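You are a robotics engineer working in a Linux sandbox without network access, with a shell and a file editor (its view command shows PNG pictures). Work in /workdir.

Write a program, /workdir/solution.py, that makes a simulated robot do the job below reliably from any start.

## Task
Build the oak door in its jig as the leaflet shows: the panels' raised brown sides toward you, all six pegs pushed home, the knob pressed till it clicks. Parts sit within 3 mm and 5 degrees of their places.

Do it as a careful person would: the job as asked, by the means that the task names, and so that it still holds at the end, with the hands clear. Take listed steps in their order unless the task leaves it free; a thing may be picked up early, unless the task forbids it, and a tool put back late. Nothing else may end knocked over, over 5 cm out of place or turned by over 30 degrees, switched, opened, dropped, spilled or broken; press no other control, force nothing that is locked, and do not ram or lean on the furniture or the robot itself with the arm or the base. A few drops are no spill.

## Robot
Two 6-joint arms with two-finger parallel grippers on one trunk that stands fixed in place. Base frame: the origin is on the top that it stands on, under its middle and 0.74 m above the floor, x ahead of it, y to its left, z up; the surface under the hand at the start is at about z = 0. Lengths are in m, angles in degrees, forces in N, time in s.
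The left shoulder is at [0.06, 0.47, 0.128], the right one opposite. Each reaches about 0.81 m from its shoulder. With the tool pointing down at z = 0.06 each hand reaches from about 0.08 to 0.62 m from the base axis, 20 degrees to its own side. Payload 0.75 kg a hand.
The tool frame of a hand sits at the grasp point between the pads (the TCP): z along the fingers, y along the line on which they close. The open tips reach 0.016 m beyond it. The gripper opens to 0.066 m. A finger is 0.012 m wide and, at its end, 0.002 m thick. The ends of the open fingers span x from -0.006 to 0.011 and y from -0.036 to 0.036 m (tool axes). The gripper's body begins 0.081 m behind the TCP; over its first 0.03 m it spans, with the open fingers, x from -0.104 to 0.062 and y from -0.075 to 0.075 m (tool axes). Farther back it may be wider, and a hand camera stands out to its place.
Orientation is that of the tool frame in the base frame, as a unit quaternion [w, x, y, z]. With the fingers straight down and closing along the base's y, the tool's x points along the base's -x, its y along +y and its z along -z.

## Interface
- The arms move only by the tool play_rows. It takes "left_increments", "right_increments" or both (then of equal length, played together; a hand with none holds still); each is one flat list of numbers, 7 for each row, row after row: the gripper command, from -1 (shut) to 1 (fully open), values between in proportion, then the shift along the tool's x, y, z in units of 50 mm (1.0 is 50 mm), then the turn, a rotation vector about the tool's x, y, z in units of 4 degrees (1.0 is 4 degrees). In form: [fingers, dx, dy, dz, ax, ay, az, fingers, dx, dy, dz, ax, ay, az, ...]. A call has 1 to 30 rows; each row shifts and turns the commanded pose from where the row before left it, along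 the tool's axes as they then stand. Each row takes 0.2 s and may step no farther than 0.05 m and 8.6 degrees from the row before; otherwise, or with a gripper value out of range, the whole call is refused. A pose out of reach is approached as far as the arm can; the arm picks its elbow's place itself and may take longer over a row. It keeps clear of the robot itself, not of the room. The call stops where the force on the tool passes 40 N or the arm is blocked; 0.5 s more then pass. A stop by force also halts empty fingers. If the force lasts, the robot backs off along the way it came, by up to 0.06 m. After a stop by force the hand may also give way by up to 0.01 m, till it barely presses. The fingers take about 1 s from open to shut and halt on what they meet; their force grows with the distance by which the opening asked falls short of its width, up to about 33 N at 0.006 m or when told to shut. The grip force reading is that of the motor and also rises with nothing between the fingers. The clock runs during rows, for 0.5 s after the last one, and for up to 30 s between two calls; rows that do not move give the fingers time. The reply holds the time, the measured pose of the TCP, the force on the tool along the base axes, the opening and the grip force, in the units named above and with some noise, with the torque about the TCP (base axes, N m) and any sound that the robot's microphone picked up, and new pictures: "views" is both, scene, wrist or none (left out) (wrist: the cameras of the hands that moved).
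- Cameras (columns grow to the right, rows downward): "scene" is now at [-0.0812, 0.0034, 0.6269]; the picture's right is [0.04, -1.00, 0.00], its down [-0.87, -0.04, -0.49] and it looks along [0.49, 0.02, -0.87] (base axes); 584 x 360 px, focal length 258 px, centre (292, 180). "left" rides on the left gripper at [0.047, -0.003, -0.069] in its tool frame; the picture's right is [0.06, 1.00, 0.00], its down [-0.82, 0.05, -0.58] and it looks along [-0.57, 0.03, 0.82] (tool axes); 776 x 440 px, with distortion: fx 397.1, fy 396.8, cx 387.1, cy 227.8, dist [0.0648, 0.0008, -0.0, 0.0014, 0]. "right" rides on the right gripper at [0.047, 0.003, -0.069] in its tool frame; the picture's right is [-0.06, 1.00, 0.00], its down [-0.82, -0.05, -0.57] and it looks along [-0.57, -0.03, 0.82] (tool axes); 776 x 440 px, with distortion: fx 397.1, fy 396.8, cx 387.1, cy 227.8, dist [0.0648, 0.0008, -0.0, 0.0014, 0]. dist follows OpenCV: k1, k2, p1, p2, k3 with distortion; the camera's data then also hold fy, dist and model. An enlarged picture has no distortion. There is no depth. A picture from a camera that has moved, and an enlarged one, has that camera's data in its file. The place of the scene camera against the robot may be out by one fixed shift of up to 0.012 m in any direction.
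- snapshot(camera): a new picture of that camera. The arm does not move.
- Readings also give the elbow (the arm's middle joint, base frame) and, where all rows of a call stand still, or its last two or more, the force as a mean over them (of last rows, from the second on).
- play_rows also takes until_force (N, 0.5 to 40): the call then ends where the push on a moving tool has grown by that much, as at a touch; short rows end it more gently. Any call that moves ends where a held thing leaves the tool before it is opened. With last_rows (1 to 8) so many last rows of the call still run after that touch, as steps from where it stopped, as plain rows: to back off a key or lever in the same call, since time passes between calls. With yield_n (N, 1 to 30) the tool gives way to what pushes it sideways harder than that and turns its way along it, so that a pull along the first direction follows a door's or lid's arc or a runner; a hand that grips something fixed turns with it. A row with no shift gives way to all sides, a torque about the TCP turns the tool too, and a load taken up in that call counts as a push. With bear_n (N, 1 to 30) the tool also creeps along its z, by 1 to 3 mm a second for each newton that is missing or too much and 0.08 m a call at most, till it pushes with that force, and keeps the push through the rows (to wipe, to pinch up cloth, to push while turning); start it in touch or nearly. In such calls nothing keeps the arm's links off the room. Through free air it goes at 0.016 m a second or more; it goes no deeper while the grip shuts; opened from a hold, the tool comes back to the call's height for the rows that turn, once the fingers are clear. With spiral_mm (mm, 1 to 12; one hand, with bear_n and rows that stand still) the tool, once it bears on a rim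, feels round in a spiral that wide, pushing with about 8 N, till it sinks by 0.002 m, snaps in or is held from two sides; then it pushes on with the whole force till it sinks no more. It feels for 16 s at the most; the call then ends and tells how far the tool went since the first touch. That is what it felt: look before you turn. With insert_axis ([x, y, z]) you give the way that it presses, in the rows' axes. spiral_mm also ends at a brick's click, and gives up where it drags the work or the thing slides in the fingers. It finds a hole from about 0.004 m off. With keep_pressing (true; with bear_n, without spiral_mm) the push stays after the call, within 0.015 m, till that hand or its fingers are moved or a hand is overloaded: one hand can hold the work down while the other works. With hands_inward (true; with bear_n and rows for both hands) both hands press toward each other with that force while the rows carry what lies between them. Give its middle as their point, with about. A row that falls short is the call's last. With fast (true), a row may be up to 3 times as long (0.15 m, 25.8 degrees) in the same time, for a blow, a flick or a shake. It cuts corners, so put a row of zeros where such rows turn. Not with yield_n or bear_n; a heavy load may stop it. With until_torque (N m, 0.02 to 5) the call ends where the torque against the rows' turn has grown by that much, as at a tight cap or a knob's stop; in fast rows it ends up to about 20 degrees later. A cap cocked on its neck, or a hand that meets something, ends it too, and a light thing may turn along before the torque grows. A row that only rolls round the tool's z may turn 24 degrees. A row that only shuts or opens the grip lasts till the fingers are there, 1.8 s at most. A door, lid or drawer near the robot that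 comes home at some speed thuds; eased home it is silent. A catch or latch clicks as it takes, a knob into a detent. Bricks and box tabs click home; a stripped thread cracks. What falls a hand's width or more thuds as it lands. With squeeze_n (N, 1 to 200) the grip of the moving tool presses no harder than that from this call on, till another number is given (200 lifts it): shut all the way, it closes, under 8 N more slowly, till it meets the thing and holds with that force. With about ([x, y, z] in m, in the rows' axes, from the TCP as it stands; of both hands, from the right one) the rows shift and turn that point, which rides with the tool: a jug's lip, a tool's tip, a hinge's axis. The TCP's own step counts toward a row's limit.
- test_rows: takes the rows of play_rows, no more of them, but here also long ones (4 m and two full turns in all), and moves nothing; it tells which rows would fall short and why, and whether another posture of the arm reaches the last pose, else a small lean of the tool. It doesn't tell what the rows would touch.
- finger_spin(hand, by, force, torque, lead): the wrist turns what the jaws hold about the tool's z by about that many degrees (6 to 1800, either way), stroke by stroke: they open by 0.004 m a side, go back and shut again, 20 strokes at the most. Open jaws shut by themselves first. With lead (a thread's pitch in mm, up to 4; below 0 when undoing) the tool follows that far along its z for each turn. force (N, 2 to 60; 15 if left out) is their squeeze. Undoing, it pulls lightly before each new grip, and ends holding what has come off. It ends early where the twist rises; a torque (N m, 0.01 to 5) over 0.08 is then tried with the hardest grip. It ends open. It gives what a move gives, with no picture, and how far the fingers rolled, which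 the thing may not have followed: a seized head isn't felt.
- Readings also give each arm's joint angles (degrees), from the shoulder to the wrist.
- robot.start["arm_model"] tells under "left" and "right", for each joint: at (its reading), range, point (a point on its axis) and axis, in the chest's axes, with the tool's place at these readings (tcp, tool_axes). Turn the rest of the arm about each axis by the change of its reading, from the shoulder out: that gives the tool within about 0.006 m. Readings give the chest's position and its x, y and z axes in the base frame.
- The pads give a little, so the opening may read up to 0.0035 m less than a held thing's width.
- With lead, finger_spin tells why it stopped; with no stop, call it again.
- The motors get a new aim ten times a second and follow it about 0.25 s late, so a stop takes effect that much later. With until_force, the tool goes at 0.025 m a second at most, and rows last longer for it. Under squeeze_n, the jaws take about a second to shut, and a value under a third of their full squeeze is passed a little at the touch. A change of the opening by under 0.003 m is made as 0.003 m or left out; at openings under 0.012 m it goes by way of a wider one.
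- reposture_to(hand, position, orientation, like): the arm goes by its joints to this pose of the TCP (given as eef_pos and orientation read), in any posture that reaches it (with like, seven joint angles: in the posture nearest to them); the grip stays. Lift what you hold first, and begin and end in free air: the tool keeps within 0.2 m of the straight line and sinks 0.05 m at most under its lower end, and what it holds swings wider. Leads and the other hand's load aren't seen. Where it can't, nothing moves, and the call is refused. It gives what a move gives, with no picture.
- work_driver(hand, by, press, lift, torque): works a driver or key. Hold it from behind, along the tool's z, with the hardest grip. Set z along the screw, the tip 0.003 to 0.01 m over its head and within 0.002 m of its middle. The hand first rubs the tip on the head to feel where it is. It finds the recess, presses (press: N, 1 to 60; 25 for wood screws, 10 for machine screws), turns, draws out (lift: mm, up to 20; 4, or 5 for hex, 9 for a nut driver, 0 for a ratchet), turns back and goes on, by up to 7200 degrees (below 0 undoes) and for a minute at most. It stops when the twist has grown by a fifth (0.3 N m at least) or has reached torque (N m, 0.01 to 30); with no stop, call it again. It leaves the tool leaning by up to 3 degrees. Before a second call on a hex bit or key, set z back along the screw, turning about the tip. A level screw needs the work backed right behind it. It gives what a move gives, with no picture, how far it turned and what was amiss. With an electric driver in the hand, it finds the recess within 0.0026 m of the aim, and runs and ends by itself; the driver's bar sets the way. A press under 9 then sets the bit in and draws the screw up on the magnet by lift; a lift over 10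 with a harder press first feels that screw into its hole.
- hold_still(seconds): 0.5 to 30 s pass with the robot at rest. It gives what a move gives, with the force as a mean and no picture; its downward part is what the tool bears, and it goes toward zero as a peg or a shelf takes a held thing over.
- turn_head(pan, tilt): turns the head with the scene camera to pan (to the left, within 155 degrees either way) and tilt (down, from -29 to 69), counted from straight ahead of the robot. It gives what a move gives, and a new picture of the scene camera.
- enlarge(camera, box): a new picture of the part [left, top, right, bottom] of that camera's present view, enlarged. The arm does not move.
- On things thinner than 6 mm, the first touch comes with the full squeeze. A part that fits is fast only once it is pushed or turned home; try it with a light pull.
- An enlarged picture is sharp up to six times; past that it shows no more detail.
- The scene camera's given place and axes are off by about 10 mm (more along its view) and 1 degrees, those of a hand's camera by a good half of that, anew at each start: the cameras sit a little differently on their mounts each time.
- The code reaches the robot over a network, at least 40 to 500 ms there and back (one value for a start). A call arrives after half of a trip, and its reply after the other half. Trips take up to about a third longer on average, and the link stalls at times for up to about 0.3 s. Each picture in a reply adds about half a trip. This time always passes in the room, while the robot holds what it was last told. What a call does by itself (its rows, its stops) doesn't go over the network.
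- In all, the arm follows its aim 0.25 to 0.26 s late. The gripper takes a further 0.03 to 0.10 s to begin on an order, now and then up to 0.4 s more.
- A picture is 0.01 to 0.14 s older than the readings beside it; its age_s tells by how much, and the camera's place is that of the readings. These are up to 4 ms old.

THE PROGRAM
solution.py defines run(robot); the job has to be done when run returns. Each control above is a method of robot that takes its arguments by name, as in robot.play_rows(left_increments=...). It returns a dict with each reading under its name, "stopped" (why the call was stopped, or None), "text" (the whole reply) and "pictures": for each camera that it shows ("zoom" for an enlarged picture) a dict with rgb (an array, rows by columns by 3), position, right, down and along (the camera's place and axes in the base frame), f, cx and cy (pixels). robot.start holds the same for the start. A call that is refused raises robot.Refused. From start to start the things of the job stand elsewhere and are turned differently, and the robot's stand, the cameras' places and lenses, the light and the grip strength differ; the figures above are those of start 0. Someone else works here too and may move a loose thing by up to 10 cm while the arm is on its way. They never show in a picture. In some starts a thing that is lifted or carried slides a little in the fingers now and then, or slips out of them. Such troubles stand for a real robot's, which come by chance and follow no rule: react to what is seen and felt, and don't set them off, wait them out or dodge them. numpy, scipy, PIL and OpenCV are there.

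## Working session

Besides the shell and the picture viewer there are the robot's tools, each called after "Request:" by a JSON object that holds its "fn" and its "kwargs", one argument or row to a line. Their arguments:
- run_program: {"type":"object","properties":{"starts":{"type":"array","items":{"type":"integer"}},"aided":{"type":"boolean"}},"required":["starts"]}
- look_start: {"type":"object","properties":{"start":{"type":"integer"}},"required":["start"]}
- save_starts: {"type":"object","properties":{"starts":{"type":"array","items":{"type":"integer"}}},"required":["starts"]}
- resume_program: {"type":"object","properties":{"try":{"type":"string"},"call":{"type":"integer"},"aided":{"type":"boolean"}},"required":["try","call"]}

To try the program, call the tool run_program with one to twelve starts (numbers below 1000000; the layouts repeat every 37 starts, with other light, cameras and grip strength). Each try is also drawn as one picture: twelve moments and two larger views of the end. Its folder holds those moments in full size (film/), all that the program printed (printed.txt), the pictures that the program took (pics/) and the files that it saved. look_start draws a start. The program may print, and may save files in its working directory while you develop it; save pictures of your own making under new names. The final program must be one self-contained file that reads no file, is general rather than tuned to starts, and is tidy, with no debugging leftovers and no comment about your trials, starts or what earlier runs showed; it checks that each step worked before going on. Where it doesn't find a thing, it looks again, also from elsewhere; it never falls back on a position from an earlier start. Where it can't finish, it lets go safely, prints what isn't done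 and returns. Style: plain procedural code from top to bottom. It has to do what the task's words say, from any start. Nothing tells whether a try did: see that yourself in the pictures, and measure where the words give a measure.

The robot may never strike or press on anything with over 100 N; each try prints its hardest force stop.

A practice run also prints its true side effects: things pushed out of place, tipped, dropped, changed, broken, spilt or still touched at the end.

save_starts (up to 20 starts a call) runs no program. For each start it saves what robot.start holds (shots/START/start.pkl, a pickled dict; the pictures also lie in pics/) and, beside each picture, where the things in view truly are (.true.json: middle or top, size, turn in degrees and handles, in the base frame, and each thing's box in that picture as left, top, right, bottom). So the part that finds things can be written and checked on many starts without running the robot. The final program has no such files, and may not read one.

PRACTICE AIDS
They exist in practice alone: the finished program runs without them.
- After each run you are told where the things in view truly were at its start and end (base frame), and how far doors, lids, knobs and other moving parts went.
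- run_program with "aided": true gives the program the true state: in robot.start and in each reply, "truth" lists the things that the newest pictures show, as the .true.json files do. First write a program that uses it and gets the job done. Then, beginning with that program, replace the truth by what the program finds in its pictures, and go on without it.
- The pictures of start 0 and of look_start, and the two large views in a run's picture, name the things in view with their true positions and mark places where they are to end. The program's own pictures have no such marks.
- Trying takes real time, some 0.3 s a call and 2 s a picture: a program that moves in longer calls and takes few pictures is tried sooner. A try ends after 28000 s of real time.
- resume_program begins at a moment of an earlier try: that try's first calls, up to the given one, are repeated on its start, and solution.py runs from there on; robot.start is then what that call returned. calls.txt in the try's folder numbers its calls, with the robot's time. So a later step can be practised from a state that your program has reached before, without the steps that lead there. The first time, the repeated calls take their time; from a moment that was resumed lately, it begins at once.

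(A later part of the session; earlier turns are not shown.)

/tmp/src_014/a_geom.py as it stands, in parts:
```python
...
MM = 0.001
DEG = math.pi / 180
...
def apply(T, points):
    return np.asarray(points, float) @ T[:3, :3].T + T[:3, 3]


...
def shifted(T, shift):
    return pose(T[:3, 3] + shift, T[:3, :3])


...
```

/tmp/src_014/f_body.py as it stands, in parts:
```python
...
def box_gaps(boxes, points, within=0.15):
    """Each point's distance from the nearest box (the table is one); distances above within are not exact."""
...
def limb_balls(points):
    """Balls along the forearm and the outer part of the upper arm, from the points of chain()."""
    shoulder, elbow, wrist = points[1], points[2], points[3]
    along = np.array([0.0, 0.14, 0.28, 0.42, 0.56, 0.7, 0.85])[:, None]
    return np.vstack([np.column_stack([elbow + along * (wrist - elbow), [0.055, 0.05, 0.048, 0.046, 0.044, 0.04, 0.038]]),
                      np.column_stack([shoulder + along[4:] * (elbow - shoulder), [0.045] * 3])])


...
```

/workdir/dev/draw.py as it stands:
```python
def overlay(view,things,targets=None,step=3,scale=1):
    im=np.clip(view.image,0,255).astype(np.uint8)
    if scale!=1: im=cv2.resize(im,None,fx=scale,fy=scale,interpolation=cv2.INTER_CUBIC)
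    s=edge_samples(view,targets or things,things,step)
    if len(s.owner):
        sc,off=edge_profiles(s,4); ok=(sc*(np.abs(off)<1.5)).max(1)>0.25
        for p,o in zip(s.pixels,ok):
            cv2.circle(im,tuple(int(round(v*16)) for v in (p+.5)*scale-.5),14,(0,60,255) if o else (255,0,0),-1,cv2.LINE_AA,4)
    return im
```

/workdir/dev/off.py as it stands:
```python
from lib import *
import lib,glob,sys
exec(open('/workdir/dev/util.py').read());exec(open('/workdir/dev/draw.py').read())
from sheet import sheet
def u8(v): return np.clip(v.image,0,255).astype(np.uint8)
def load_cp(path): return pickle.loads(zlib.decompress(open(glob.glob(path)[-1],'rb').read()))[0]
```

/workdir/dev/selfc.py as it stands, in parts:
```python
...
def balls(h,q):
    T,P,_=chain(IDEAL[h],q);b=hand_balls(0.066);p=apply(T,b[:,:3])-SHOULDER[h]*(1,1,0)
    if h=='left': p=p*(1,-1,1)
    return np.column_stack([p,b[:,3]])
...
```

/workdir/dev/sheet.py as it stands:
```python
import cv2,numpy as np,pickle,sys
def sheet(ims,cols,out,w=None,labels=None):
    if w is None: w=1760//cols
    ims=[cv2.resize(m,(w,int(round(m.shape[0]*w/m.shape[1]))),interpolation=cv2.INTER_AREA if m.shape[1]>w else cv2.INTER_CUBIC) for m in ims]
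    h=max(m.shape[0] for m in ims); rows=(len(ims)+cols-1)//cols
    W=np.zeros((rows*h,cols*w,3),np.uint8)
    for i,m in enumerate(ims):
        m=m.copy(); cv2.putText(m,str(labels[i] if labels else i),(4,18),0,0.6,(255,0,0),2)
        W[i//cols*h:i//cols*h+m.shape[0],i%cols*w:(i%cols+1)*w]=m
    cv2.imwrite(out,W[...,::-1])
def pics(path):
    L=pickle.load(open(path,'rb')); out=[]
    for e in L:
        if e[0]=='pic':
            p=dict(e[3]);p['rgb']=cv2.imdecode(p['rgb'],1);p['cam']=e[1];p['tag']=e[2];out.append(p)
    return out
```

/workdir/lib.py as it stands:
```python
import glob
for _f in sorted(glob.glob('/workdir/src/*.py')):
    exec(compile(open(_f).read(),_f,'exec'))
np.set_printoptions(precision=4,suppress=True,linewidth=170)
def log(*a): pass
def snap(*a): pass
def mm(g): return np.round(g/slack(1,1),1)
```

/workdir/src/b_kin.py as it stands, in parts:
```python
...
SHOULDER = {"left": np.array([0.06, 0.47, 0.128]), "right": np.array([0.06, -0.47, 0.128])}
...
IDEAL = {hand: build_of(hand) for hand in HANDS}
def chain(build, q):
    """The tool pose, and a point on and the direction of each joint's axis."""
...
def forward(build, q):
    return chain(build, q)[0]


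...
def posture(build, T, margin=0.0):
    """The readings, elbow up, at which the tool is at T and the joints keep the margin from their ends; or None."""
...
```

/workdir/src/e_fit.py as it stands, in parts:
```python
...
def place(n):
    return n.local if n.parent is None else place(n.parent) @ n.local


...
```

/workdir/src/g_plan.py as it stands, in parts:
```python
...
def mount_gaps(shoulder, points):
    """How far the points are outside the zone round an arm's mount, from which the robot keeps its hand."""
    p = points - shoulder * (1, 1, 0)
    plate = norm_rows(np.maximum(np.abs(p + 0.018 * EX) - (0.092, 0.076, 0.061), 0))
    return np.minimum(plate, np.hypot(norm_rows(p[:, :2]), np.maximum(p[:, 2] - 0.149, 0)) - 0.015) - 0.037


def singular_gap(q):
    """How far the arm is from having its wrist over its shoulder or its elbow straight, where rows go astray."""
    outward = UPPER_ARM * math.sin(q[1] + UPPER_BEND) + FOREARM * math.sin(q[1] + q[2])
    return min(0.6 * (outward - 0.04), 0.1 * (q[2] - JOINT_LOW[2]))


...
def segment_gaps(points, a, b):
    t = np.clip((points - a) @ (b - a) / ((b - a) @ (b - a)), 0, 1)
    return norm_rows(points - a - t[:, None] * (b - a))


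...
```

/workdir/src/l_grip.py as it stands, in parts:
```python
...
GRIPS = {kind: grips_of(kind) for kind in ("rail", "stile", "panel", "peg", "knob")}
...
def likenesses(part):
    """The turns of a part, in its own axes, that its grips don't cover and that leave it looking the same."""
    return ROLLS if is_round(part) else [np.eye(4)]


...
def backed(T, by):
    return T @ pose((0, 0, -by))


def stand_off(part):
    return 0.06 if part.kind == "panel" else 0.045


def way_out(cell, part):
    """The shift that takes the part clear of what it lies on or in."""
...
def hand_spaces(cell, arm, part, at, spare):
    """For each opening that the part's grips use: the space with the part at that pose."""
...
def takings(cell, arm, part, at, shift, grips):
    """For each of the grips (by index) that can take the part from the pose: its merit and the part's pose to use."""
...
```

Request:
{"fn": "run_program", "kwargs": {
  "starts": [0,9,17,2,22,5,35,26,13,31,20,6],
  "aided": true
}}

```text
start 0: the program ran to its end; ended at 2349 s after 1094 calls; force stops 0; side effects: none; picture: runs/024_start0/film.png
truly, at the start (base frame, m): plain door stile middle [0.4, 0.17, 0.031], turned -90.0 degrees; knob stile middle [0.46, 0.17, 0.031], turned -90.0 degrees; end rail middle [0.17, -0.065, 0.01], turned 146.0 degrees; double-grooved rail middle [0.274, -0.241, 0.032], turned 90.0 degrees; end rail middle [0.469, -0.301, 0.01], turned -161.0 degrees; raised door panel middle [0.308, -0.35, 0.08], turned -90.0 degrees; raised door panel middle [0.383, -0.35, 0.08], turned -90.0 degrees; walnut peg middle [0.227, 0.248, 0.03], turned -90.0 degrees; walnut peg middle [0.227, 0.293, 0.03], turned -90.0 degrees; walnut peg middle [0.227, 0.338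, 0.03], turned -90.0 degrees; walnut peg middle [0.227, 0.383, 0.03], turned -90.0 degrees; walnut peg middle [0.317, 0.248, 0.03], turned -90.0 degrees; walnut peg middle [0.317, 0.293, 0.03], turned -90.0 degrees; door knob middle [0.306, 0.383, 0.029], turned -90.0 degrees; door leaflet middle [0.624, -0.08, 0.133], turned -90.0 degrees
truly, at the end (base frame, m): plain door stile middle [0.3, -0.019, 0.035], turned -90.0 degrees; knob stile middle [0.3, -0.019, 0.205], turned -90.0 degrees; end rail middle [0.3, 0.139, 0.12], turned -90.0 degrees; double-grooved rail middle [0.3, -0.019, 0.12], turned -90.0 degrees; end rail middle [0.3, -0.177, 0.12], turned 90.0 degrees; raised door panel middle [0.298, 0.061, 0.119], turned -90.0 degrees; raised door panel middle [0.298, -0.097, 0.119], turned -90.0 degrees; walnut peg middle [0.293, -0.176, 0.04], turned -93.0 degrees; walnut peg middle [0.293, -0.019, 0.04], turned -92.0 degrees; walnut peg middle [0.293, 0.139, 0.04], turned -100.0 degrees; walnut peg middle [0.293, 0.139, 0.199], turned 101.0 degrees; walnut peg middle [0.292, -0.177, 0.199], turned 94.0 degrees; walnut peg middle [0.293, -0.019, 0.199], turned -88.0 degrees; door knob middle [0.283, -0.099, 0.207], turned -90.0 degrees
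Setback: the fingers don't find the rail 3 where it was
The door is built.

start 9: the program ran to its end; ended at 1771 s after 897 calls; force stops 0; side effects: none; picture: runs/024_start9/film.png
truly, at the start (base frame, m): plain door stile middle [0.409, 0.398, 0.023], turned 92.0 degrees; knob stile middle [0.51, 0.32, 0.031], turned -90.0 degrees; end rail middle [0.159, 0.175, 0.01], turned 5.0 degrees; double-grooved rail middle [0.249, -0.031, 0.01], turned -17.0 degrees; end rail middle [0.458, -0.334, 0.01], turned -107.0 degrees; raised door panel middle [0.358, -0.2, 0.08], turned -90.0 degrees; raised door panel middle [0.433, -0.2, 0.08], turned -90.0 degrees; walnut peg middle [0.277, 0.398, 0.03], turned -90.0 degrees; walnut peg middle [0.277, 0.442, 0.03], turned -90.0 degrees; walnut peg middle [0.277, 0.488, 0.03], turned -90.0 degrees; walnut peg middle [0.277, 0.533, 0.03], turned -90.0 degrees; walnut peg middle [0.367, 0.397, 0.03], turned -90.0 degrees; walnut peg middle [0.367, 0.443, 0.03], turned -90.0 degrees; door knob middle [0.356, 0.533, 0.029], turned -90.0 degrees
truly, at the end (base frame, m): plain door stile middle [0.35, 0.129, 0.035], turned 90.0 degrees; knob stile middle [0.35, 0.129, 0.205], turned -90.0 degrees; end rail middle [0.35, 0.287, 0.12], turned -90.0 degrees; double-grooved rail middle [0.35, 0.129, 0.12], turned 90.0 degrees; end rail middle [0.35, -0.028, 0.12], turned 90.0 degrees; raised door panel middle [0.348, 0.209, 0.119], turned -90.0 degrees; raised door panel middle [0.348, 0.051, 0.119], turned -90.0 degrees; walnut peg middle [0.342, -0.028, 0.04], turned -93.0 degrees; walnut peg middle [0.343, 0.129, 0.04], turned -89.0 degrees; walnut peg middle [0.343, 0.286, 0.199], turned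 -90.0 degrees; walnut peg middle [0.343, 0.287, 0.04], turned -88.0 degrees; walnut peg middle [0.342, -0.029, 0.199], turned -91.0 degrees; walnut peg middle [0.342, 0.129, 0.199], turned -90.0 degrees; door knob middle [0.333, 0.049, 0.207], turned -90.0 degrees
The door is built.

start 17: the program ran to its end; ended at 2113 s after 985 calls; force stops 0; side effects: none; picture: runs/024_start17/film.png
truly, at the start (base frame, m): plain door stile middle [0.4, 0.17, 0.031], turned -90.0 degrees; knob stile middle [0.46, 0.17, 0.031], turned -90.0 degrees; end rail middle [0.357, -0.03, 0.044], turned -145.0 degrees; double-grooved rail middle [0.091, -0.275, 0.01], turned 151.0 degrees; end rail middle [0.324, 0.003, 0.042], turned -42.0 degrees; raised door panel middle [0.308, -0.35, 0.08], turned -90.0 degrees; raised door panel middle [0.383, -0.35, 0.08], turned -90.0 degrees; walnut peg middle [0.227, 0.248, 0.03], turned -90.0 degrees; walnut peg middle [0.227, 0.293, 0.03], turned -90.0 degrees; walnut peg middle [0.227, 0.338, 0.03], turned -90.0 degrees; walnut peg middle [0.227, 0.383, 0.03], turned -90.0 degrees; walnut peg middle [0.317, 0.248, 0.03], turned -90.0 degrees; walnut peg middle [0.317, 0.293, 0.03], turned -90.0 degrees; door knob middle [0.306, 0.383, 0.029], turned -90.0 degrees; door leaflet middle [0.62, -0.05, 0.133], turned -93.0 degrees
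truly, at the end (base frame, m): plain door stile middle [0.3, -0.019, 0.035], turned -90.0 degrees; knob stile middle [0.3, -0.019, 0.205], turned -90.0 degrees; end rail middle [0.3, 0.138, 0.12], turned -90.0 degrees; double-grooved rail middle [0.3, -0.019, 0.12], turned -90.0 degrees; end rail middle [0.3, -0.176, 0.12], turned 90.0 degrees; raised door panel middle [0.298, 0.06, 0.119], turned -90.0 degrees; raised door panel middle [0.298, -0.097, 0.119], turned -90.0 degrees; walnut peg middle [0.293, -0.177, 0.04], turned -91.0 degrees; walnut peg middle [0.293, -0.019, 0.04], turned -90.0 degrees; walnut peg middle [0.293, 0.138, 0.04], turned -92.0 degrees; walnut peg middle [0.292, 0.139, 0.199], turned -89.0 degrees; walnut peg middle [0.293, -0.176, 0.199], turned 93.0 degrees; walnut peg middle [0.293, -0.018, 0.199], turned -91.0 degrees; door knob middle [0.282, -0.099, 0.207], turned -90.0 degrees
Setback: the right arm was held back
Setback: the fingers don't find the rail 3 where it was
The door is built.

start 2: the program ran to its end; ended at 1871 s after 927 calls; force stops 0; side effects: none; picture: runs/024_start2/film.png
truly, at the start (base frame, m): plain door stile middle [0.45, 0.22, 0.031], turned -90.0 degrees; knob stile middle [0.51, 0.22, 0.031], turned -90.0 degrees; double-grooved rail middle [0.205, -0.299, 0.029], turned -105.0 degrees; end rail middle [0.197, -0.019, 0.01], turned -2.0 degrees; raised door panel middle [0.358, -0.3, 0.08], turned -90.0 degrees; raised door panel middle [0.433, -0.3, 0.08], turned -90.0 degrees; walnut peg middle [0.277, 0.298, 0.03], turned -90.0 degrees; walnut peg middle [0.277, 0.343, 0.03], turned -90.0 degrees; walnut peg middle [0.277, 0.388, 0.03], turned -90.0 degrees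; walnut peg middle [0.277, 0.433, 0.03], turned -90.0 degrees; walnut peg middle [0.367, 0.298, 0.03], turned -90.0 degrees; walnut peg middle [0.367, 0.343, 0.03], turned -90.0 degrees; door knob middle [0.356, 0.433, 0.029], turned -90.0 degrees; door leaflet middle [0.663, -0.006, 0.133], turned -91.0 degrees
truly, at the end (base frame, m): plain door stile middle [0.35, 0.03, 0.035], turned -90.0 degrees; knob stile middle [0.35, 0.029, 0.205], turned -90.0 degrees; end rail middle [0.35, 0.187, 0.12], turned -90.0 degrees; double-grooved rail middle [0.35, 0.029, 0.12], turned 90.0 degrees; end rail middle [0.35, -0.128, 0.12], turned 90.0 degrees; raised door panel middle [0.348, 0.108, 0.119], turned -90.0 degrees; raised door panel middle [0.348, -0.049, 0.119], turned -90.0 degrees; walnut peg middle [0.342, -0.129, 0.199], turned 100.0 degrees; walnut peg middle [0.343, 0.03, 0.04], turned -91.0 degrees; walnut peg middle [0.342, 0.186, 0.199], turned -90.0 degrees; walnut peg middle [0.343, 0.187, 0.04], turned -92.0 degrees; walnut peg middle [0.343, -0.128, 0.04], turned -100.0 degrees; walnut peg middle [0.342, 0.029, 0.199], turned -90.0 degrees; door knob middle [0.332, -0.051, 0.207], turned -90.0 degrees
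Setback: the right arm was stopped: stopped in row 8 (right hand): the held thing left the tool; the commanded pose is now the measured one
The door is built.

start 22: the program ran to its end; ended at 412 s after 216 calls; force stops 0; side effects: none; picture: runs/024_start22/film.png
truly, at the start (base frame, m): plain door stile middle [0.4, 0.22, 0.031], turned -90.0 degrees; knob stile middle [0.46, 0.22, 0.031], turned -90.0 degrees; end rail middle [0.342, -0.194, 0.023], turned 91.0 degrees; double-grooved rail middle [0.183, 0.053, 0.01], turned -7.0 degrees; end rail middle [0.453, -0.16, 0.01], turned 13.0 degrees; raised door panel middle [0.308, -0.3, 0.08], turned -90.0 degrees; raised door panel middle [0.383, -0.3, 0.08], turned -90.0 degrees; walnut peg middle [0.227, 0.298, 0.03], turned -90.0 degrees; walnut peg middle [0.227, 0.342, 0.03], turned -90.0 degrees; walnut peg middle [0.227, 0.388, 0.03], turned -90.0 degrees; walnut peg middle [0.227, 0.433, 0.03], turned -90.0 degrees; walnut peg middle [0.317, 0.297, 0.03], turned -90.0 degrees; walnut peg middle [0.317, 0.343, 0.03], turned -90.0 degrees; door knob middle [0.306, 0.433, 0.029], turned -90.0 degrees; door leaflet middle [0.628, -0.02, 0.133], turned -90.0 degrees
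truly, at the end (base frame, m): plain door stile middle [0.3, 0.031, 0.035], turned 90.0 degrees; knob stile middle [0.46, 0.22, 0.031], turned -90.0 degrees; end rail middle [0.342, -0.194, 0.023], turned 91.0 degrees; double-grooved rail middle [0.299, 0.03, 0.12], turned 90.0 degrees; end rail middle [0.3, -0.127, 0.12], turned 90.0 degrees; raised door panel middle [0.308, -0.3, 0.08], turned -90.0 degrees; raised door panel middle [0.383, -0.3, 0.08], turned -90.0 degrees; walnut peg middle [0.227, 0.298, 0.03], turned -90.0 degrees; walnut peg middle [0.227, 0.342, 0.03], turned -90.0 degrees; walnut peg middle [0.227, 0.388, 0.03], turned -90.0 degrees; walnut peg middle [0.227, 0.433, 0.03], turned -90.0 degrees; walnut peg middle [0.317, 0.297, 0.03], turned -90.0 degrees; walnut peg middle [0.317, 0.343, 0.03], turned -90.0 degrees; door knob middle [0.306, 0.433, 0.029], turned -90.0 degrees
Setback: no hand can bring the rail 3 to its place
Setback: no hand can bring the rail 3 to its place
Setback: no hand can bring the rail 3 to its place
Setback: no hand can bring the rail 3 to its place
Setback: no hand can bring the rail 3 to its place
Setback: no hand can bring the rail 3 to its place
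Setback: no hand can bring the rail 3 to its place
Not done: knob stile, panel 1, panel 2, peg 1, peg 2, peg 3, peg 4, peg 5, peg 6, knob, rail 3

start 5: the program ran to its end; ended at 1628 s after 823 calls; force stops 0; side effects: none; picture: runs/024_start5/film.png
truly, at the start (base frame, m): plain door stile middle [0.45, 0.02, 0.031], turned -90.0 degrees; knob stile middle [0.51, 0.02, 0.031], turned -90.0 degrees; end rail middle [0.501, -0.378, 0.01], turned -135.0 degrees; double-grooved rail middle [0.301, -0.348, 0.033], turned 21.0 degrees; end rail middle [0.142, -0.652, 0.01], turned 23.0 degrees; raised door panel middle [0.358, -0.5, 0.08], turned -90.0 degrees; raised door panel middle [0.433, -0.5, 0.08], turned -90.0 degrees; walnut peg middle [0.277, 0.098, 0.03], turned -90.0 degrees; walnut peg middle [0.277, 0.142, 0.03], turned -90.0 degrees; walnut peg middle [0.277, 0.188, 0.03], turned -90.0 degrees; walnut peg middle [0.277, 0.233, 0.03], turned -90.0 degrees; walnut peg middle [0.367, 0.097, 0.03], turned -90.0 degrees; walnut peg middle [0.367, 0.143, 0.03], turned -90.0 degrees; door knob middle [0.356, 0.233, 0.029], turned -90.0 degrees; door leaflet middle [0.661, -0.158, 0.133], turned -91.0 degrees
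truly, at the end (base frame, m): plain door stile middle [0.35, -0.169, 0.035], turned -90.0 degrees; knob stile middle [0.35, -0.169, 0.205], turned -90.0 degrees; end rail middle [0.35, -0.012, 0.12], turned -90.0 degrees; double-grooved rail middle [0.35, -0.169, 0.12], turned 90.0 degrees; end rail middle [0.35, -0.327, 0.12], turned 90.0 degrees; raised door panel middle [0.348, -0.091, 0.119], turned -90.0 degrees; raised door panel middle [0.348, -0.249, 0.119], turned -90.0 degrees; walnut peg middle [0.343, -0.327, 0.199], turned -91.0 degrees; walnut peg middle [0.342, -0.169, 0.04], turned -95.0 degrees; walnut peg middle [0.343, -0.169, 0.199], turned -100.0 degrees; walnut peg middle [0.343, -0.012, 0.04], turned -88.0 degrees; walnut peg middle [0.342, -0.327, 0.04], turned -91.0 degrees; walnut peg middle [0.342, -0.011, 0.199], turned 99.0 degrees; door knob middle [0.332, -0.249, 0.207], turned -90.0 degrees
The door is built.

start 35: the program ran to its end; ended at 1771 s after 873 calls; force stops 0; side effects: none; picture: runs/024_start35/film.png
truly, at the start (base frame, m): plain door stile middle [0.155, 0.032, 0.023], turned 82.0 degrees; knob stile middle [0.46, 0.17, 0.031], turned -90.0 degrees; end rail middle [0.037, -0.165, 0.01], turned 33.0 degrees; double-grooved rail middle [0.261, -0.516, 0.01], turned -55.0 degrees; end rail middle [0.073, -0.179, 0.029], turned -7.0 degrees; raised door panel middle [0.308, -0.35, 0.08], turned -90.0 degrees; raised door panel middle [0.383, -0.35, 0.08], turned -90.0 degrees; walnut peg middle [0.227, 0.248, 0.03], turned -90.0 degrees; walnut peg middle [0.227, 0.293, 0.03], turned -90.0 degrees; walnut peg middle [0.227, 0.338, 0.03], turned -90.0 degrees; walnut peg middle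 [0.227, 0.383, 0.03], turned -90.0 degrees; walnut peg middle [0.317, 0.248, 0.03], turned -90.0 degrees; walnut peg middle [0.317, 0.293, 0.03], turned -90.0 degrees; door knob middle [0.306, 0.383, 0.029], turned -90.0 degrees; door leaflet middle [0.618, -0.141, 0.133], turned -87.0 degrees
truly, at the end (base frame, m): plain door stile middle [0.3, -0.019, 0.035], turned 90.0 degrees; knob stile middle [0.299, -0.019, 0.205], turned -90.0 degrees; end rail middle [0.3, 0.138, 0.12], turned -90.0 degrees; double-grooved rail middle [0.3, -0.019, 0.12], turned -90.0 degrees; end rail middle [0.3, -0.177, 0.12], turned 90.0 degrees; raised door panel middle [0.298, 0.06, 0.119], turned -90.0 degrees; raised door panel middle [0.298, -0.097, 0.119], turned -90.0 degrees; walnut peg middle [0.293, -0.177, 0.04], turned -92.0 degrees; walnut peg middle [0.293, -0.019, 0.04], turned -91.0 degrees; walnut peg middle [0.292, 0.139, 0.04], turned -93.0 degrees; walnut peg middle [0.292, 0.138, 0.199], turned -92.0 degrees; walnut peg middle [0.292, -0.177, 0.199], turned 94.0 degrees; walnut peg middle [0.292, -0.02, 0.199], turned -91.0 degrees; door knob middle [0.282, -0.099, 0.207], turned -90.0 degrees
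The door is built.

start 26: the program ran to its end; ended at 2221 s after 998 calls; force stops 0; side effects: none; picture: runs/024_start26/film.png
truly, at the start (base frame, m): plain door stile middle [0.45, 0.32, 0.031], turned -90.0 degrees; knob stile middle [0.51, 0.32, 0.031], turned -90.0 degrees; end rail middle [0.43, 0.105, 0.037], turned 34.0 degrees; double-grooved rail middle [0.333, -0.383, 0.01], turned 95.0 degrees; end rail middle [0.39, 0.15, 0.042], turned 35.0 degrees; raised door panel middle [0.358, -0.2, 0.08], turned -90.0 degrees; raised door panel middle [0.433, -0.2, 0.08], turned -90.0 degrees; walnut peg middle [0.277, 0.398, 0.03], turned -90.0 degrees; walnut peg middle [0.277, 0.442, 0.03], turned -90.0 degrees; walnut peg middle [0.277, 0.488, 0.03], turned -90.0 degrees; walnut peg middle [0.277, 0.533, 0.03], turned -90.0 degrees; walnut peg middle [0.367, 0.397, 0.03], turned -90.0 degrees; walnut peg middle [0.367, 0.443, 0.03], turned -90.0 degrees; door knob middle [0.356, 0.533, 0.029], turned -90.0 degrees; door leaflet middle [0.656, 0.117, 0.133], turned -92.0 degrees
truly, at the end (base frame, m): plain door stile middle [0.35, 0.131, 0.035], turned 90.0 degrees; knob stile middle [0.35, 0.131, 0.205], turned -90.0 degrees; end rail middle [0.35, -0.027, 0.12], turned 90.0 degrees; double-grooved rail middle [0.35, 0.131, 0.12], turned -90.0 degrees; end rail middle [0.35, 0.288, 0.12], turned -90.0 degrees; raised door panel middle [0.348, 0.211, 0.119], turned -90.0 degrees; raised door panel middle [0.348, 0.053, 0.119], turned -90.0 degrees; walnut peg middle [0.342, -0.027, 0.04], turned -100.0 degrees; walnut peg middle [0.343, 0.131, 0.199], turned -91.0 degrees; walnut peg middle [0.343, 0.289, 0.04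], turned -87.0 degrees; walnut peg middle [0.343, 0.289, 0.199], turned -88.0 degrees; walnut peg middle [0.342, -0.026, 0.199], turned -89.0 degrees; walnut peg middle [0.342, 0.131, 0.04], turned -91.0 degrees; door knob middle [0.333, 0.051, 0.207], turned -90.0 degrees
Setback: the fingers don't find the rail 2 where it was
Setback: the peg 3 has moved
The door is built.

start 13: the program ran to its end; ended at 624 s after 312 calls; force stops 0; side effects: none; picture: runs/024_start13/film.png
truly, at the start (base frame, m): plain door stile middle [0.4, 0.22, 0.031], turned -90.0 degrees; knob stile middle [0.46, 0.22, 0.031], turned -90.0 degrees; end rail middle [0.453, -0.425, 0.01], turned 163.0 degrees; double-grooved rail middle [0.066, -0.292, 0.01], turned -15.0 degrees; end rail middle [0.335, -0.489, 0.01], turned 49.0 degrees; raised door panel middle [0.308, -0.3, 0.08], turned -90.0 degrees; raised door panel middle [0.383, -0.3, 0.08], turned -90.0 degrees; walnut peg middle [0.227, 0.298, 0.03], turned -90.0 degrees; walnut peg middle [0.227, 0.343, 0.03], turned -90.0 degrees; walnut peg middle [0.227, 0.388, 0.03], turned -90.0 degrees; walnut peg middle [0.227, 0.433, 0.03], turned -90.0 degrees; walnut peg middle [0.317, 0.298, 0.03], turned -90.0 degrees; walnut peg middle [0.317, 0.343, 0.03], turned -90.0 degrees; door knob middle [0.306, 0.433, 0.029], turned -90.0 degrees; door leaflet middle [0.592, -0.096, 0.133], turned -93.0 degrees
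truly, at the end (base frame, m): plain door stile middle [0.3, 0.03, 0.035], turned 90.0 degrees; knob stile middle [0.46, 0.22, 0.031], turned -90.0 degrees; end rail middle [0.3, 0.188, 0.12], turned -90.0 degrees; double-grooved rail middle [0.3, 0.03, 0.12], turned 90.0 degrees; end rail middle [0.301, -0.127, 0.12], turned 90.0 degrees; raised door panel middle [0.308, -0.3, 0.08], turned -90.0 degrees; raised door panel middle [0.383, -0.3, 0.08], turned -90.0 degrees; walnut peg middle [0.227, 0.298, 0.03], turned -90.0 degrees; walnut peg middle [0.227, 0.343, 0.03], turned -90.0 degrees; walnut peg middle [0.227, 0.388, 0.03], turned -90.0 degrees; walnut peg middle [0.227, 0.433, 0.03], turned -90.0 degrees; walnut peg middle [0.317, 0.298, 0.03], turned -90.0 degrees; walnut peg middle [0.317, 0.343, 0.03], turned -90.0 degrees; door knob middle [0.306, 0.433, 0.029], turned -90.0 degrees
Setback: the fingers don't find the panel 1 where it was
Setback: no hand can bring the panel 1 to its place
Setback: no hand can bring the panel 1 to its place
Setback: no hand can bring the panel 1 to its place
Setback: no hand can bring the panel 1 to its place
Setback: no hand can bring the panel 1 to its place
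Setback: no hand can bring the panel 1 to its place
Not done: knob stile, panel 1, panel 2, peg 1, peg 2, peg 3, peg 4, peg 5, peg 6, knob

start 31: the program ran to its end; ended at 1056 s after 169 calls; force stops 0; side effects: none; picture: runs/024_start31/film.png
truly, at the start (base frame, m): plain door stile middle [0.331, 0.364, 0.023], turned -179.0 degrees; knob stile middle [0.51, 0.02, 0.031], turned -90.0 degrees; end rail middle [0.473, -0.087, 0.028], turned 175.0 degrees; double-grooved rail middle [0.254, -0.269, 0.01], turned 13.0 degrees; end rail middle [0.511, -0.272, 0.01], turned 1.0 degrees; raised door panel middle [0.358, -0.5, 0.08], turned -90.0 degrees; raised door panel middle [0.433, -0.5, 0.08], turned -90.0 degrees; walnut peg middle [0.277, 0.098, 0.03], turned -90.0 degrees; walnut peg middle [0.277, 0.143, 0.03], turned -90.0 degrees; walnut peg middle [0.277, 0.188, 0.03], turned -90.0 degrees; walnut peg middle [0.277, 0.233, 0.03], turned -90.0 degrees; walnut peg middle [0.367, 0.098, 0.03], turned -90.0 degrees; walnut peg middle [0.367, 0.143, 0.03], turned -90.0 degrees; door knob middle [0.356, 0.233, 0.029], turned -90.0 degrees; door leaflet middle [0.677, -0.196, 0.133], turned -89.0 degrees
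truly, at the end (base frame, m): plain door stile middle [0.331, 0.364, 0.023], turned -179.0 degrees; knob stile middle [0.51, 0.02, 0.031], turned -90.0 degrees; end rail middle [0.473, -0.087, 0.028], turned 175.0 degrees; double-grooved rail middle [0.254, -0.269, 0.01], turned 13.0 degrees; end rail middle [0.511, -0.272, 0.01], turned 1.0 degrees; raised door panel middle [0.358, -0.5, 0.08], turned -90.0 degrees; raised door panel middle [0.433, -0.5, 0.08], turned -90.0 degrees; walnut peg middle [0.277, 0.098, 0.03], turned -90.0 degrees; walnut peg middle [0.277, 0.143, 0.03], turned -90.0 degrees; walnut peg middle [0.277, 0.188, 0.03], turned -90.0 degrees; walnut peg middle [0.277, 0.233, 0.03], turned -90.0 degrees; walnut peg middle [0.367, 0.098, 0.03], turned -90.0 degrees; walnut peg middle [0.367, 0.143, 0.03], turned -90.0 degrees; door knob middle [0.356, 0.233, 0.029], turned -90.0 degrees
Setback: the rail 2 is nowhere to be seen
Not done: plain stile, knob stile, panel 1, panel 2, peg 1, peg 2, peg 3, peg 4, peg 5, peg 6, knob, rail 1, rail 2, rail 3

start 20: the program ran to its end; ended at 1627 s after 858 calls; force stops 0; side effects: none; picture: runs/024_start20/film.png
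truly, at the start (base frame, m): plain door stile middle [0.46, -0.139, 0.027], turned 94.0 degrees; knob stile middle [0.51, 0.12, 0.031], turned -90.0 degrees; end rail middle [0.162, -0.129, 0.01], turned -88.0 degrees; double-grooved rail middle [0.171, -0.286, 0.01], turned -170.0 degrees; end rail middle [0.338, -0.323, 0.088], turned 68.0 degrees; raised door panel middle [0.359, -0.4, 0.08], turned -90.0 degrees; raised door panel middle [0.433, -0.4, 0.08], turned -90.0 degrees; walnut peg middle [0.277, 0.198, 0.03], turned -90.0 degrees; walnut peg middle [0.277, 0.242, 0.03], turned -90.0 degrees; walnut peg middle [0.277, 0.288, 0.03], turned -90.0 degrees; walnut peg middle [0.277, 0.333, 0.03], turned -90.0 degrees; walnut peg middle [0.367, 0.197, 0.03], turned -90.0 degrees; walnut peg middle [0.367, 0.243, 0.03], turned -90.0 degrees; door knob middle [0.356, 0.333, 0.029], turned -90.0 degrees; door leaflet middle [0.658, -0.136, 0.133], turned -87.0 degrees
truly, at the end (base frame, m): plain door stile middle [0.35, -0.069, 0.035], turned 90.0 degrees; knob stile middle [0.35, -0.069, 0.205], turned -90.0 degrees; end rail middle [0.35, -0.227, 0.12], turned 90.0 degrees; double-grooved rail middle [0.35, -0.069, 0.12], turned -90.0 degrees; end rail middle [0.35, 0.088, 0.12], turned -90.0 degrees; raised door panel middle [0.348, 0.011, 0.119], turned -90.0 degrees; raised door panel middle [0.348, -0.147, 0.119], turned -90.0 degrees; walnut peg middle [0.341, -0.227, 0.04], turned -93.0 degrees; walnut peg middle [0.342, -0.069, 0.04], turned -92.0 degrees; walnut peg middle [0.343, 0.088, 0.04], turned -89.0 degrees; walnut peg middle [0.343, 0.089, 0.199], turned -91.0 degrees; walnut peg middle [0.342, -0.226, 0.199], turned 89.0 degrees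; walnut peg middle [0.342, -0.068, 0.199], turned -95.0 degrees; door knob middle [0.332, -0.149, 0.207], turned -90.0 degrees
Setback: the fingers don't find the peg 2 where it was
The door is built.

start 6: the program ran to its end; ended at 547 s after 243 calls; force stops 0; side effects: none; picture: runs/024_start6/film.png
truly, at the start (base frame, m): plain door stile middle [0.4, 0.17, 0.031], turned -90.0 degrees; knob stile middle [0.46, 0.17, 0.031], turned -90.0 degrees; end rail middle [0.235, -0.213, 0.032], turned -178.0 degrees; double-grooved rail middle [0.082, -0.198, 0.01], turned -21.0 degrees; end rail middle [0.077, -0.316, 0.017], turned 58.0 degrees; raised door panel middle [0.308, -0.35, 0.08], turned -90.0 degrees; raised door panel middle [0.383, -0.35, 0.08], turned -90.0 degrees; walnut peg middle [0.227, 0.248, 0.03], turned -90.0 degrees; walnut peg middle [0.227, 0.293, 0.03], turned -90.0 degrees; walnut peg middle [0.227, 0.338, 0.03], turned -90.0 degrees; walnut peg middle [0.227, 0.383, 0.03], turned -90.0 degrees; walnut peg middle [0.317, 0.248, 0.03], turned -90.0 degrees; walnut peg middle [0.317, 0.293, 0.03], turned -90.0 degrees; door knob middle [0.306, 0.383, 0.029], turned -90.0 degrees; door leaflet middle [0.61, -0.128, 0.133], turned -89.0 degrees
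truly, at the end (base frame, m): plain door stile middle [0.3, -0.02, 0.035], turned -90.0 degrees; knob stile middle [0.46, 0.17, 0.031], turned -90.0 degrees; end rail middle [0.3, -0.177, 0.12], turned 90.0 degrees; double-grooved rail middle [0.082, -0.198, 0.01], turned -21.0 degrees; end rail middle [0.077, -0.316, 0.017], turned 58.0 degrees; raised door panel middle [0.308, -0.35, 0.08], turned -90.0 degrees; raised door panel middle [0.383, -0.35, 0.08], turned -90.0 degrees; walnut peg middle [0.227, 0.248, 0.03], turned -90.0 degrees; walnut peg middle [0.227, 0.293, 0.03], turned -90.0 degrees; walnut peg middle [0.227, 0.338, 0.03], turned -90.0 degrees; walnut peg middle [0.227, 0.383, 0.03], turned -90.0 degrees; walnut peg middle [0.317, 0.248, 0.03], turned -90.0 degrees; walnut peg middle [0.317, 0.293, 0.03], turned -90.0 degrees; door knob middle [0.306, 0.383, 0.029], turned -90.0 degrees
Setback: the left arm was stopped: stopped in row 11 (left hand): the held thing left the tool; the commanded pose is now the measured one
Setback: no hand can bring the rail 2 to its place
Setback: no hand can bring the rail 2 to its place
Setback: no hand can bring the rail 2 to its place
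Setback: no hand can bring the rail 2 to its place
Setback: no hand can bring the rail 2 to its place
Setback: no hand can bring the rail 2 to its place
Setback: no hand can bring the rail 2 to its place
Not done: knob stile, panel 1, panel 2, peg 1, peg 2, peg 3, peg 4, peg 5, peg 6, knob, rail 2, rail 3
```

```bash
cd /workdir; for s in 22 13 6; do echo == $s; grep -E "PLAN|SETBACK|CRASH|held back|no way|STOP" runs/024_start$s/log.txt | cut -c1-150 | uniq -f1 | head -20; done; echo == 31; grep -E "seek|kit" runs/024_start31/log.txt | cut -c1-120 | awk 'NR<25'
```

```text
== 22
43/118 PLAN plain stile left jig False 3.17 grip 0 [0 0 5] tool z [0 -0.34 -0.94]
86/216 PLAN rail 1 right mortise False 3.7 grip 1 [0 0 15] tool z [0.97 0.01 -0.26]
128/293 PLAN rail 2 right mortise False 3.9 grip 1 [0 0 -15] tool z [0.97 0.01 -0.26]
167/362 SETBACK no hand can bring the rail 3 to its place
== 13
56/180 PLAN plain stile left jig False 3.17 grip 0 [0 0 5] tool z [0 -0.34 -0.94]
96/257 PLAN rail 1 right mortise False 3.21 grip 1 [0 0 -15] tool z [0.97 0.01 -0.26]
138/338 PLAN rail 2 right mortise False 3.85 grip 1 [0 0 0] tool z [1 0.01 -0]
179/415 PLAN rail 3 right table False 2.85 grip 1 [0 0 0] tool z [0 -0 -1]
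204/473 PLAN rail 3 left mortise False 3.99 grip 1 [0 0 0] tool z [1 0.01 -0]
248/554 PLAN panel 1 right bay True 0.73 grip 0 [-1.9 0 35] tool z [-0.01 0.95 -0.31]
251/565 SETBACK the fingers don't find the panel 1 where it was
266/605 SETBACK no hand can bring the panel 1 to its place
== 6
60/215 PLAN rail 1 right table False -1.01 grip 0 [0 0 0] tool z [0 -0 -1]
82/268 PLAN rail 1 left table False 0.31 grip 0 [0 0 0] tool z [0.13 -0.22 -0.97]
96/299    STOP stopped in row 11 (left hand): the held thing left the tool; the commanded pose is now the measured one
97/300 SETBACK the left arm was stopped: stopped in row 11 (left hand): the held thing left the tool; the commanded pose is now the measured one
117/345 PLAN plain stile left jig False 3.17 grip 0 [0 0 5] tool z [-0 -0.5 -0.87]
157/433 PLAN rail 1 right mortise False 4.02 grip 1 [0 0 0] tool z [1 -0 0]
200/503 SETBACK no hand can bring the rail 2 to its place
== 31
14/22 kit [353.54 -176.92 -0] leaflet [588.54 -145.91 -0]
45/128 seek plain stile [450.61 14.59 30.5] [454 16 29] (np.float64(-0.67), 0.11, 1173, True)
45/128 seek plain stile [440 360 12] [361 358 22] (np.float32(0.76), 0.2, 458, True)
45/128 seek rail 1 [256 -280 12] [259 -278 10] (np.float32(0.89), 0.82, 421, True)
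45/128 seek rail 2 [464 -80 12] [459 -88 31] (np.float32(0.33), 0.3, 371, True)
45/128 seek rail 2 [624 -400 12] [652 -404 84] (np.float64(-0.15), 0.18, 131, True)
45/128 seek rail 2 [464 -176 12] [457 -129 47] (np.float64(0.04), 0.12, 363, True)
45/128 seek rail 2 [160 352 12] [191 458 171] (np.float32(0.12), 0.09, 122, True)
45/128 seek rail 2 [16 -56 12] [-11 -50 91] (np.float64(-0.05), 0.39, 82, False)
45/128 seek rail 2 [640 496 12] [594 601 63] (np.float32(0.03), 0.09, 75, False)
49/171 seek rail 2 [472 -96 12] [462 -89 30] (np.float32(0.32), 0.25, 402, True)
49/171 seek rail 2 [624 -400 12] [652 -404 84] (np.float64(-0.15), 0.18, 131, True)
49/171 seek rail 2 [160 352 12] [191 458 171] (np.float32(0.12), 0.09, 122, True)
49/171 seek rail 2 [464 -176 12] [467 -89 102] (np.float32(0.17), 0.11, 451, True)
49/171 seek rail 2 [16 -56 12] [-11 -50 91] (np.float64(-0.05), 0.39, 82, False)
49/171 seek rail 2 [640 496 12] [594 601 63] (np.float32(0.03), 0.09, 75, False)
53/194 seek rail 2 [472 -96 12] [466 -95 25] (np.float32(0.31), 0.19, 458, True)
53/194 seek rail 2 [624 -400 12] [652 -404 84] (np.float64(-0.15), 0.18, 131, True)
53/194 seek rail 2 [160 352 12] [191 458 171] (np.float32(0.12), 0.09, 122, True)
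53/194 seek rail 2 [464 -176 12] [464 -107 38] (np.float32(0.19), 0.12, 526, True)
53/194 seek rail 2 [16 -56 12] [-11 -50 91] (np.float64(-0.05), 0.39, 82, False)
53/194 seek rail 2 [640 496 12] [594 601 63] (np.float32(0.03), 0.09, 75, False)
58/225 seek rail 2 [472 -96 12] [468 -91 37] (np.float32(0.3), 0.06, 568, True)
58/225 seek rail 2 [624 -400 12] [652 -404 84] (np.float64(-0.15), 0.18, 131, True)
```

```bash
cd /workdir; ls shots/22/pics shots/6/pics | head; cat > /tmp/a.py <<'E'
from off import *
ims=[]
for s in (22,6,31,13):
    im=cv2.imread(glob.glob('shots/%d/pics/*scene.png'%s)[0]);ims.append(cv2.resize(im,None,fx=1.35,fy=1.35,interpolation=cv2.INTER_CUBIC))
cv2.imwrite('v/a.png',np.vstack([np.hstack(ims[:2]),np.hstack(ims[2:])]))
E
./py 60 /tmp/a.py
```

```text
shots/22/pics:
000_left.json
000_left.png
000_left.true.json
000_right.json
000_right.png
000_right.true.json
000_scene.json
000_scene.png
000_scene.true.json
```

View /workdir/v/a.png

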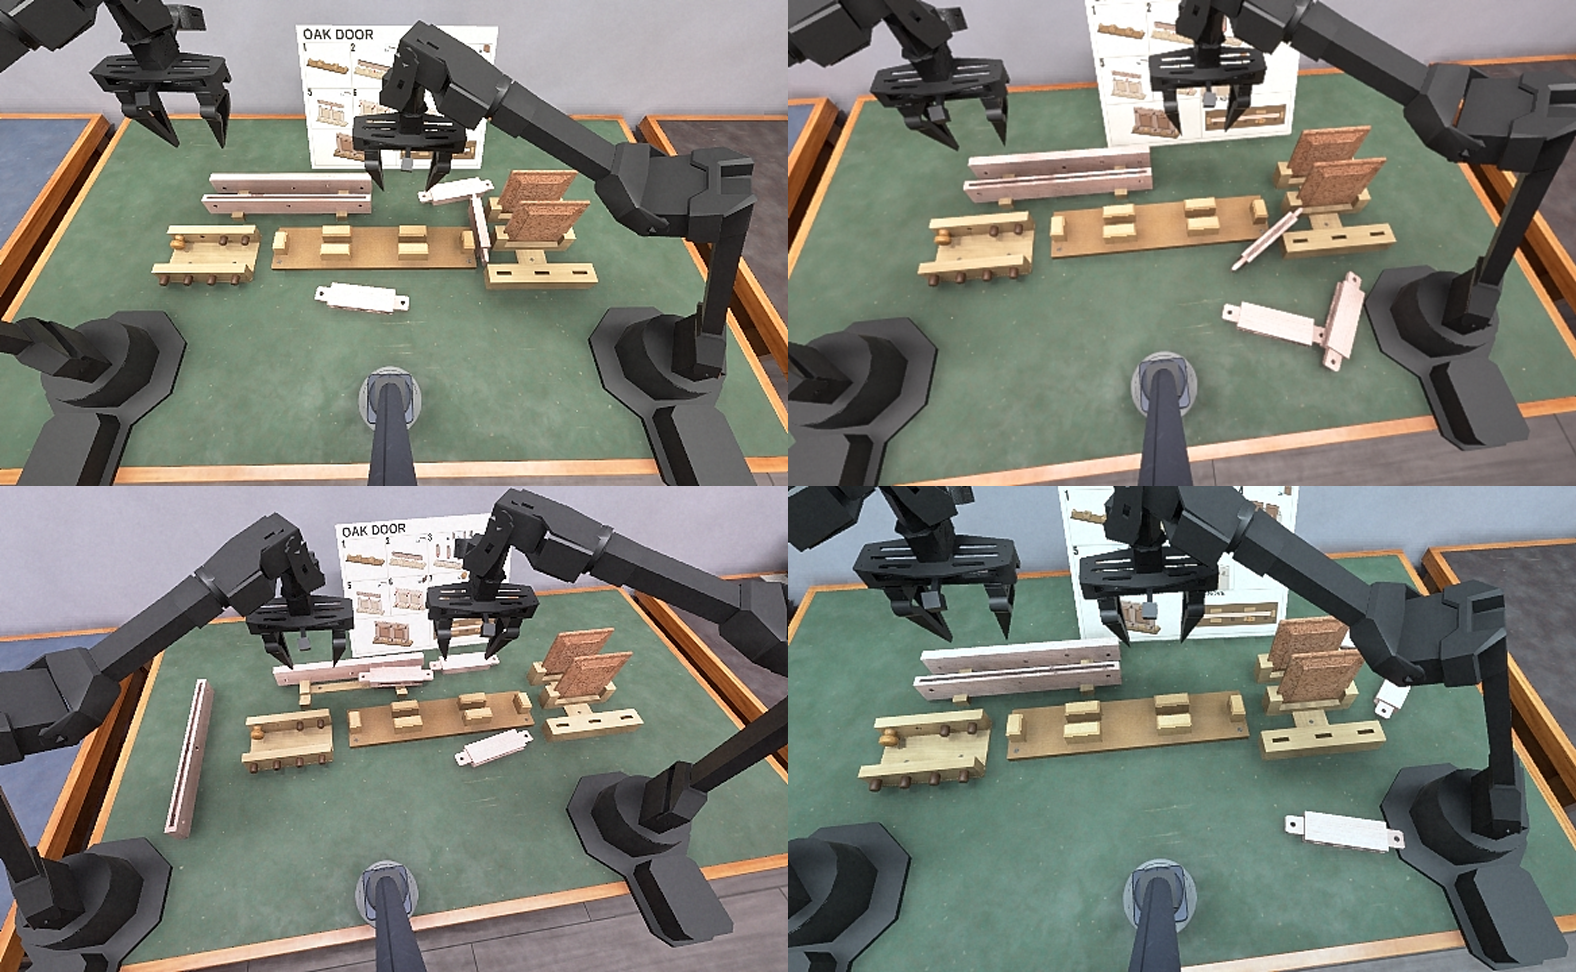

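```bash
cd /workdir; cat > dev/why.py <<'E'
from off import *
lib.log=lambda *a:None
def terms(space,q):
    if q is None: return np.array([-99,-99,-99,-99])
    T, points, _ = chain(space.build, q)
    ends = np.column_stack([apply(T, space.balls[:, :3]), space.balls[:, 3]])
    a=segment_gaps(ends[:, :3], points[1], points[2]) - 0.045-ends[:,3]
    m=mount_gaps(SHOULDER[space.hand], apply(forward(IDEAL[space.hand], q), space.balls[:, :3]))-ends[:,3]
    bx=box_gaps(space.boxes, ends[:, :3], 0.07) - ends[:, 3];limb=limb_balls(points)
    return np.array([min(a.min(),singular_gap(q)),m.min(),bx.min(),(box_gaps(space.boxes, limb[:, :3], 0.07) - limb[:, 3]).min()])/MM
def why(cell,part,n=4):
    part.grips=list(GRIPS[part.kind]);shift=way_out(cell,part)
    print(part.name,np.round(place(part)[:3,3]/MM),np.round(place(part)[2,:3],2),'shift',np.round(shift/MM))
    for h,arm in cell.arms.items():
        tk=takings(cell,arm,part,place(part),shift,range(len(part.grips)))
        print(' ',h,len(tk),round(max([x.merit for x in tk.values()],default=-9),1))
        spaces=hand_spaces(cell,arm,part,place(part),1.0);rows=[]
        for g in part.grips:
            for S in likenesses(part):
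                T=place(part)@S@g.pose
                if T[2,2]>0.3: continue
                qs=[posture(arm.build,X,3*DEG) for X in (backed(T,stand_off(part)),T,shifted(T,shift))]
                if qs[1] is None: continue
                t=np.array([terms(spaces[g.opening],q) for q in qs])
                rows.append((t.min(),g.closing,np.round(g.middle/MM),np.round(T[:3,2],2),np.round(t.min(0),1),t.min(1).argmin(),np.round(qs[1]/DEG)))
        for r in sorted(rows,key=lambda r:-r[0])[:n]: print('    ',*r[1:])
if __name__=='__main__':
    cell=load_cp(sys.argv[1]);
    for p in cell.parts:
        if p.name in sys.argv[2:]: why(cell,p)
E
cat py; ./py 200 dev/why.py 'runs/024_start22/cp_start*' "rail 3";./py 200 dev/why.py 'runs/024_start6/cp_start*' "rail 2" "rail 3"
```

```text
#!/bin/bash
# usage: ./py [seconds] script args  (or script on stdin with -)
T=120; if [[ $1 =~ ^[0-9]+$ ]]; then T=$1; shift; fi
cd /workdir; OMP_NUM_THREADS=1 OPENBLAS_NUM_THREADS=1 PYTHONPATH=/workdir:/workdir/dev:$PYTHONPATH timeout -s INT $T python3 "$@"
rail 3 [ 340. -191.   23.] [-0.01 -1.   -0.  ] shift [ 0.  0. 27.]
  left 0 -9
     1 [  0.   0. -15.] [ 0.73 -0.69  0.01] [ 73.9 337.9 -59.2  -8.6] 0 [-76.  65.  62. 138.  45. 121.]
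     1 [0. 0. 0.] [ 0.73 -0.69  0.01] [ 73.6 342.2 -59.2  -8.3] 0 [-78.  65.  62. 136.  46. -57.]
     1 [0. 0. 0.] [ 0.73 -0.69  0.01] [ 76.4 337.4 -59.2  -8.2] 0 [-78.  64.  64. 137.  46. 121.]
     1 [  0.   0. -45.] [ 0.29 -0.96  0.01] [ 77.4 310.7 -59.2 -25.7] 0 [ -62.   64.   64. -157.   38. -109.]
  right 0 -9
     0 [  0. -11. -45.] [-0.5  -0.02 -0.87] [ 70.8 268.9   1.   15. ] 1 [  34.   39.   72.   14.   96. -151.]
     0 [  0. -11. -45.] [-0.5  -0.02 -0.87] [ 67.4 271.4   0.6  15. ] 1 [33. 40. 70. 13. 96. 29.]
     0 [  0. -11. -30.] [-0.5  -0.02 -0.87] [ 77.2 259.1  -1.   15. ] 1 [34. 38. 75. 14. 94. 29.]
     0 [  0. -11.  45.] [ 0.26  0.   -0.97] [170.4 140.3  -2.2  15. ] 1 [  58.    6.  121.  -20.   46. -113.]
rail 2 [  71. -314.   17.] [ 0.93  0.36 -0.  ] shift [ 0.  0. 27.]
  left 0 -9
     0 [ 0. 11. 45.] [-0.25 -0.9  -0.35] [ 58.  374.5 -21.1  28.3] 1 [-87.  61.  53. -98.  18.  25.]
     0 [ 0. 11. 45.] [-0.25 -0.9  -0.35] [ 60.2 372.4 -21.4  23.7] 1 [ -87.   61.   54. -101.   18. -153.]
     0 [ 0. 11. 30.] [-0.25 -0.9  -0.35] [ 52.  380.3 -22.9  32.5] 1 [ -86.   63.   50.  -93.   19. -161.]
     0 [ 0. 11. 30.] [-0.25 -0.9  -0.35] [ 49.4 382.4 -23.4  37.4] 1 [-85.  64.  48. -90.  19.  16.]
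  right 0 -9
     1 [ 0.  0. 45.] [ 0.74 -0.16 -0.66] [108.    6.6  -1.4  75.6] 1 [130.  13. 137. -28.  75.   9.]
     1 [ 0.  0. 30.] [ 0.74 -0.16 -0.66] [98.6 -2.9 -1.3 77.5] 1 [129.  11. 140. -29.  74.   9.]
     1 [ 0.  0. 45.] [ 0.59  0.   -0.81] [95.6 -6.5 -0.9 15. ] 1 [130.   0. 145. -30.  64.   7.]
     1 [ 0.  0. 15.] [ 0.74 -0.16 -0.66] [ 89.3 -10.5  -1.3  79.3] 1 [128.   9. 142. -30.  72.   9.]
rail 3 [  76. -196.   10.] [-1.   -0.01 -0.  ] shift [ 0.  0. 45.]
  left 26 0.3
     1 [  0.   0. -45.] [-0.18 -0.46 -0.87] [ 71.8 393.2   3.5  47.5] 1 [-83.  46.  64. -19.  45.  41.]
     1 [  0.   0. -30.] [-0.18 -0.46 -0.87] [ 61.  407.1   3.5  47.9] 1 [-83.  49.  58. -17.  48.  39.]
     1 [  0.   0. -15.] [-0.18 -0.46 -0.87] [ 48.5 420.5   3.4  46.8] 1 [-84.  52.  52. -16.  51.  37.]
     1 [  0.   0. -45.] [-0.18 -0.46 -0.87] [ 76.2 344.1   3.4  46.5] 1 [ -82.   45.   67.  -19.   44. -138.]
  right 55 0.5
     1 [  0.   0. -45.] [-0.01  0.01 -1.  ] [166.3 144.7   3.9  15. ] 1 [ 83.   7. 125.   0.  47.  13.]
     1 [  0.   0. -45.] [-0.01  0.01 -1.  ] [147.4 107.3   3.9  15. ] 1 [  83.    6.  127.    0.   47. -167.]
     1 [  0.   0. -30.] [-0.01  0.01 -1.  ] [157.6 130.8   3.9  15. ] 1 [ 84.   5. 128.   0.  46.  14.]
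     1 [  0.   0. -30.] [-0.01  0.01 -1.  ] [137.1  94.6   3.9  15. ] 1 [  84.    4.  130.    0.   46. -166.]
```

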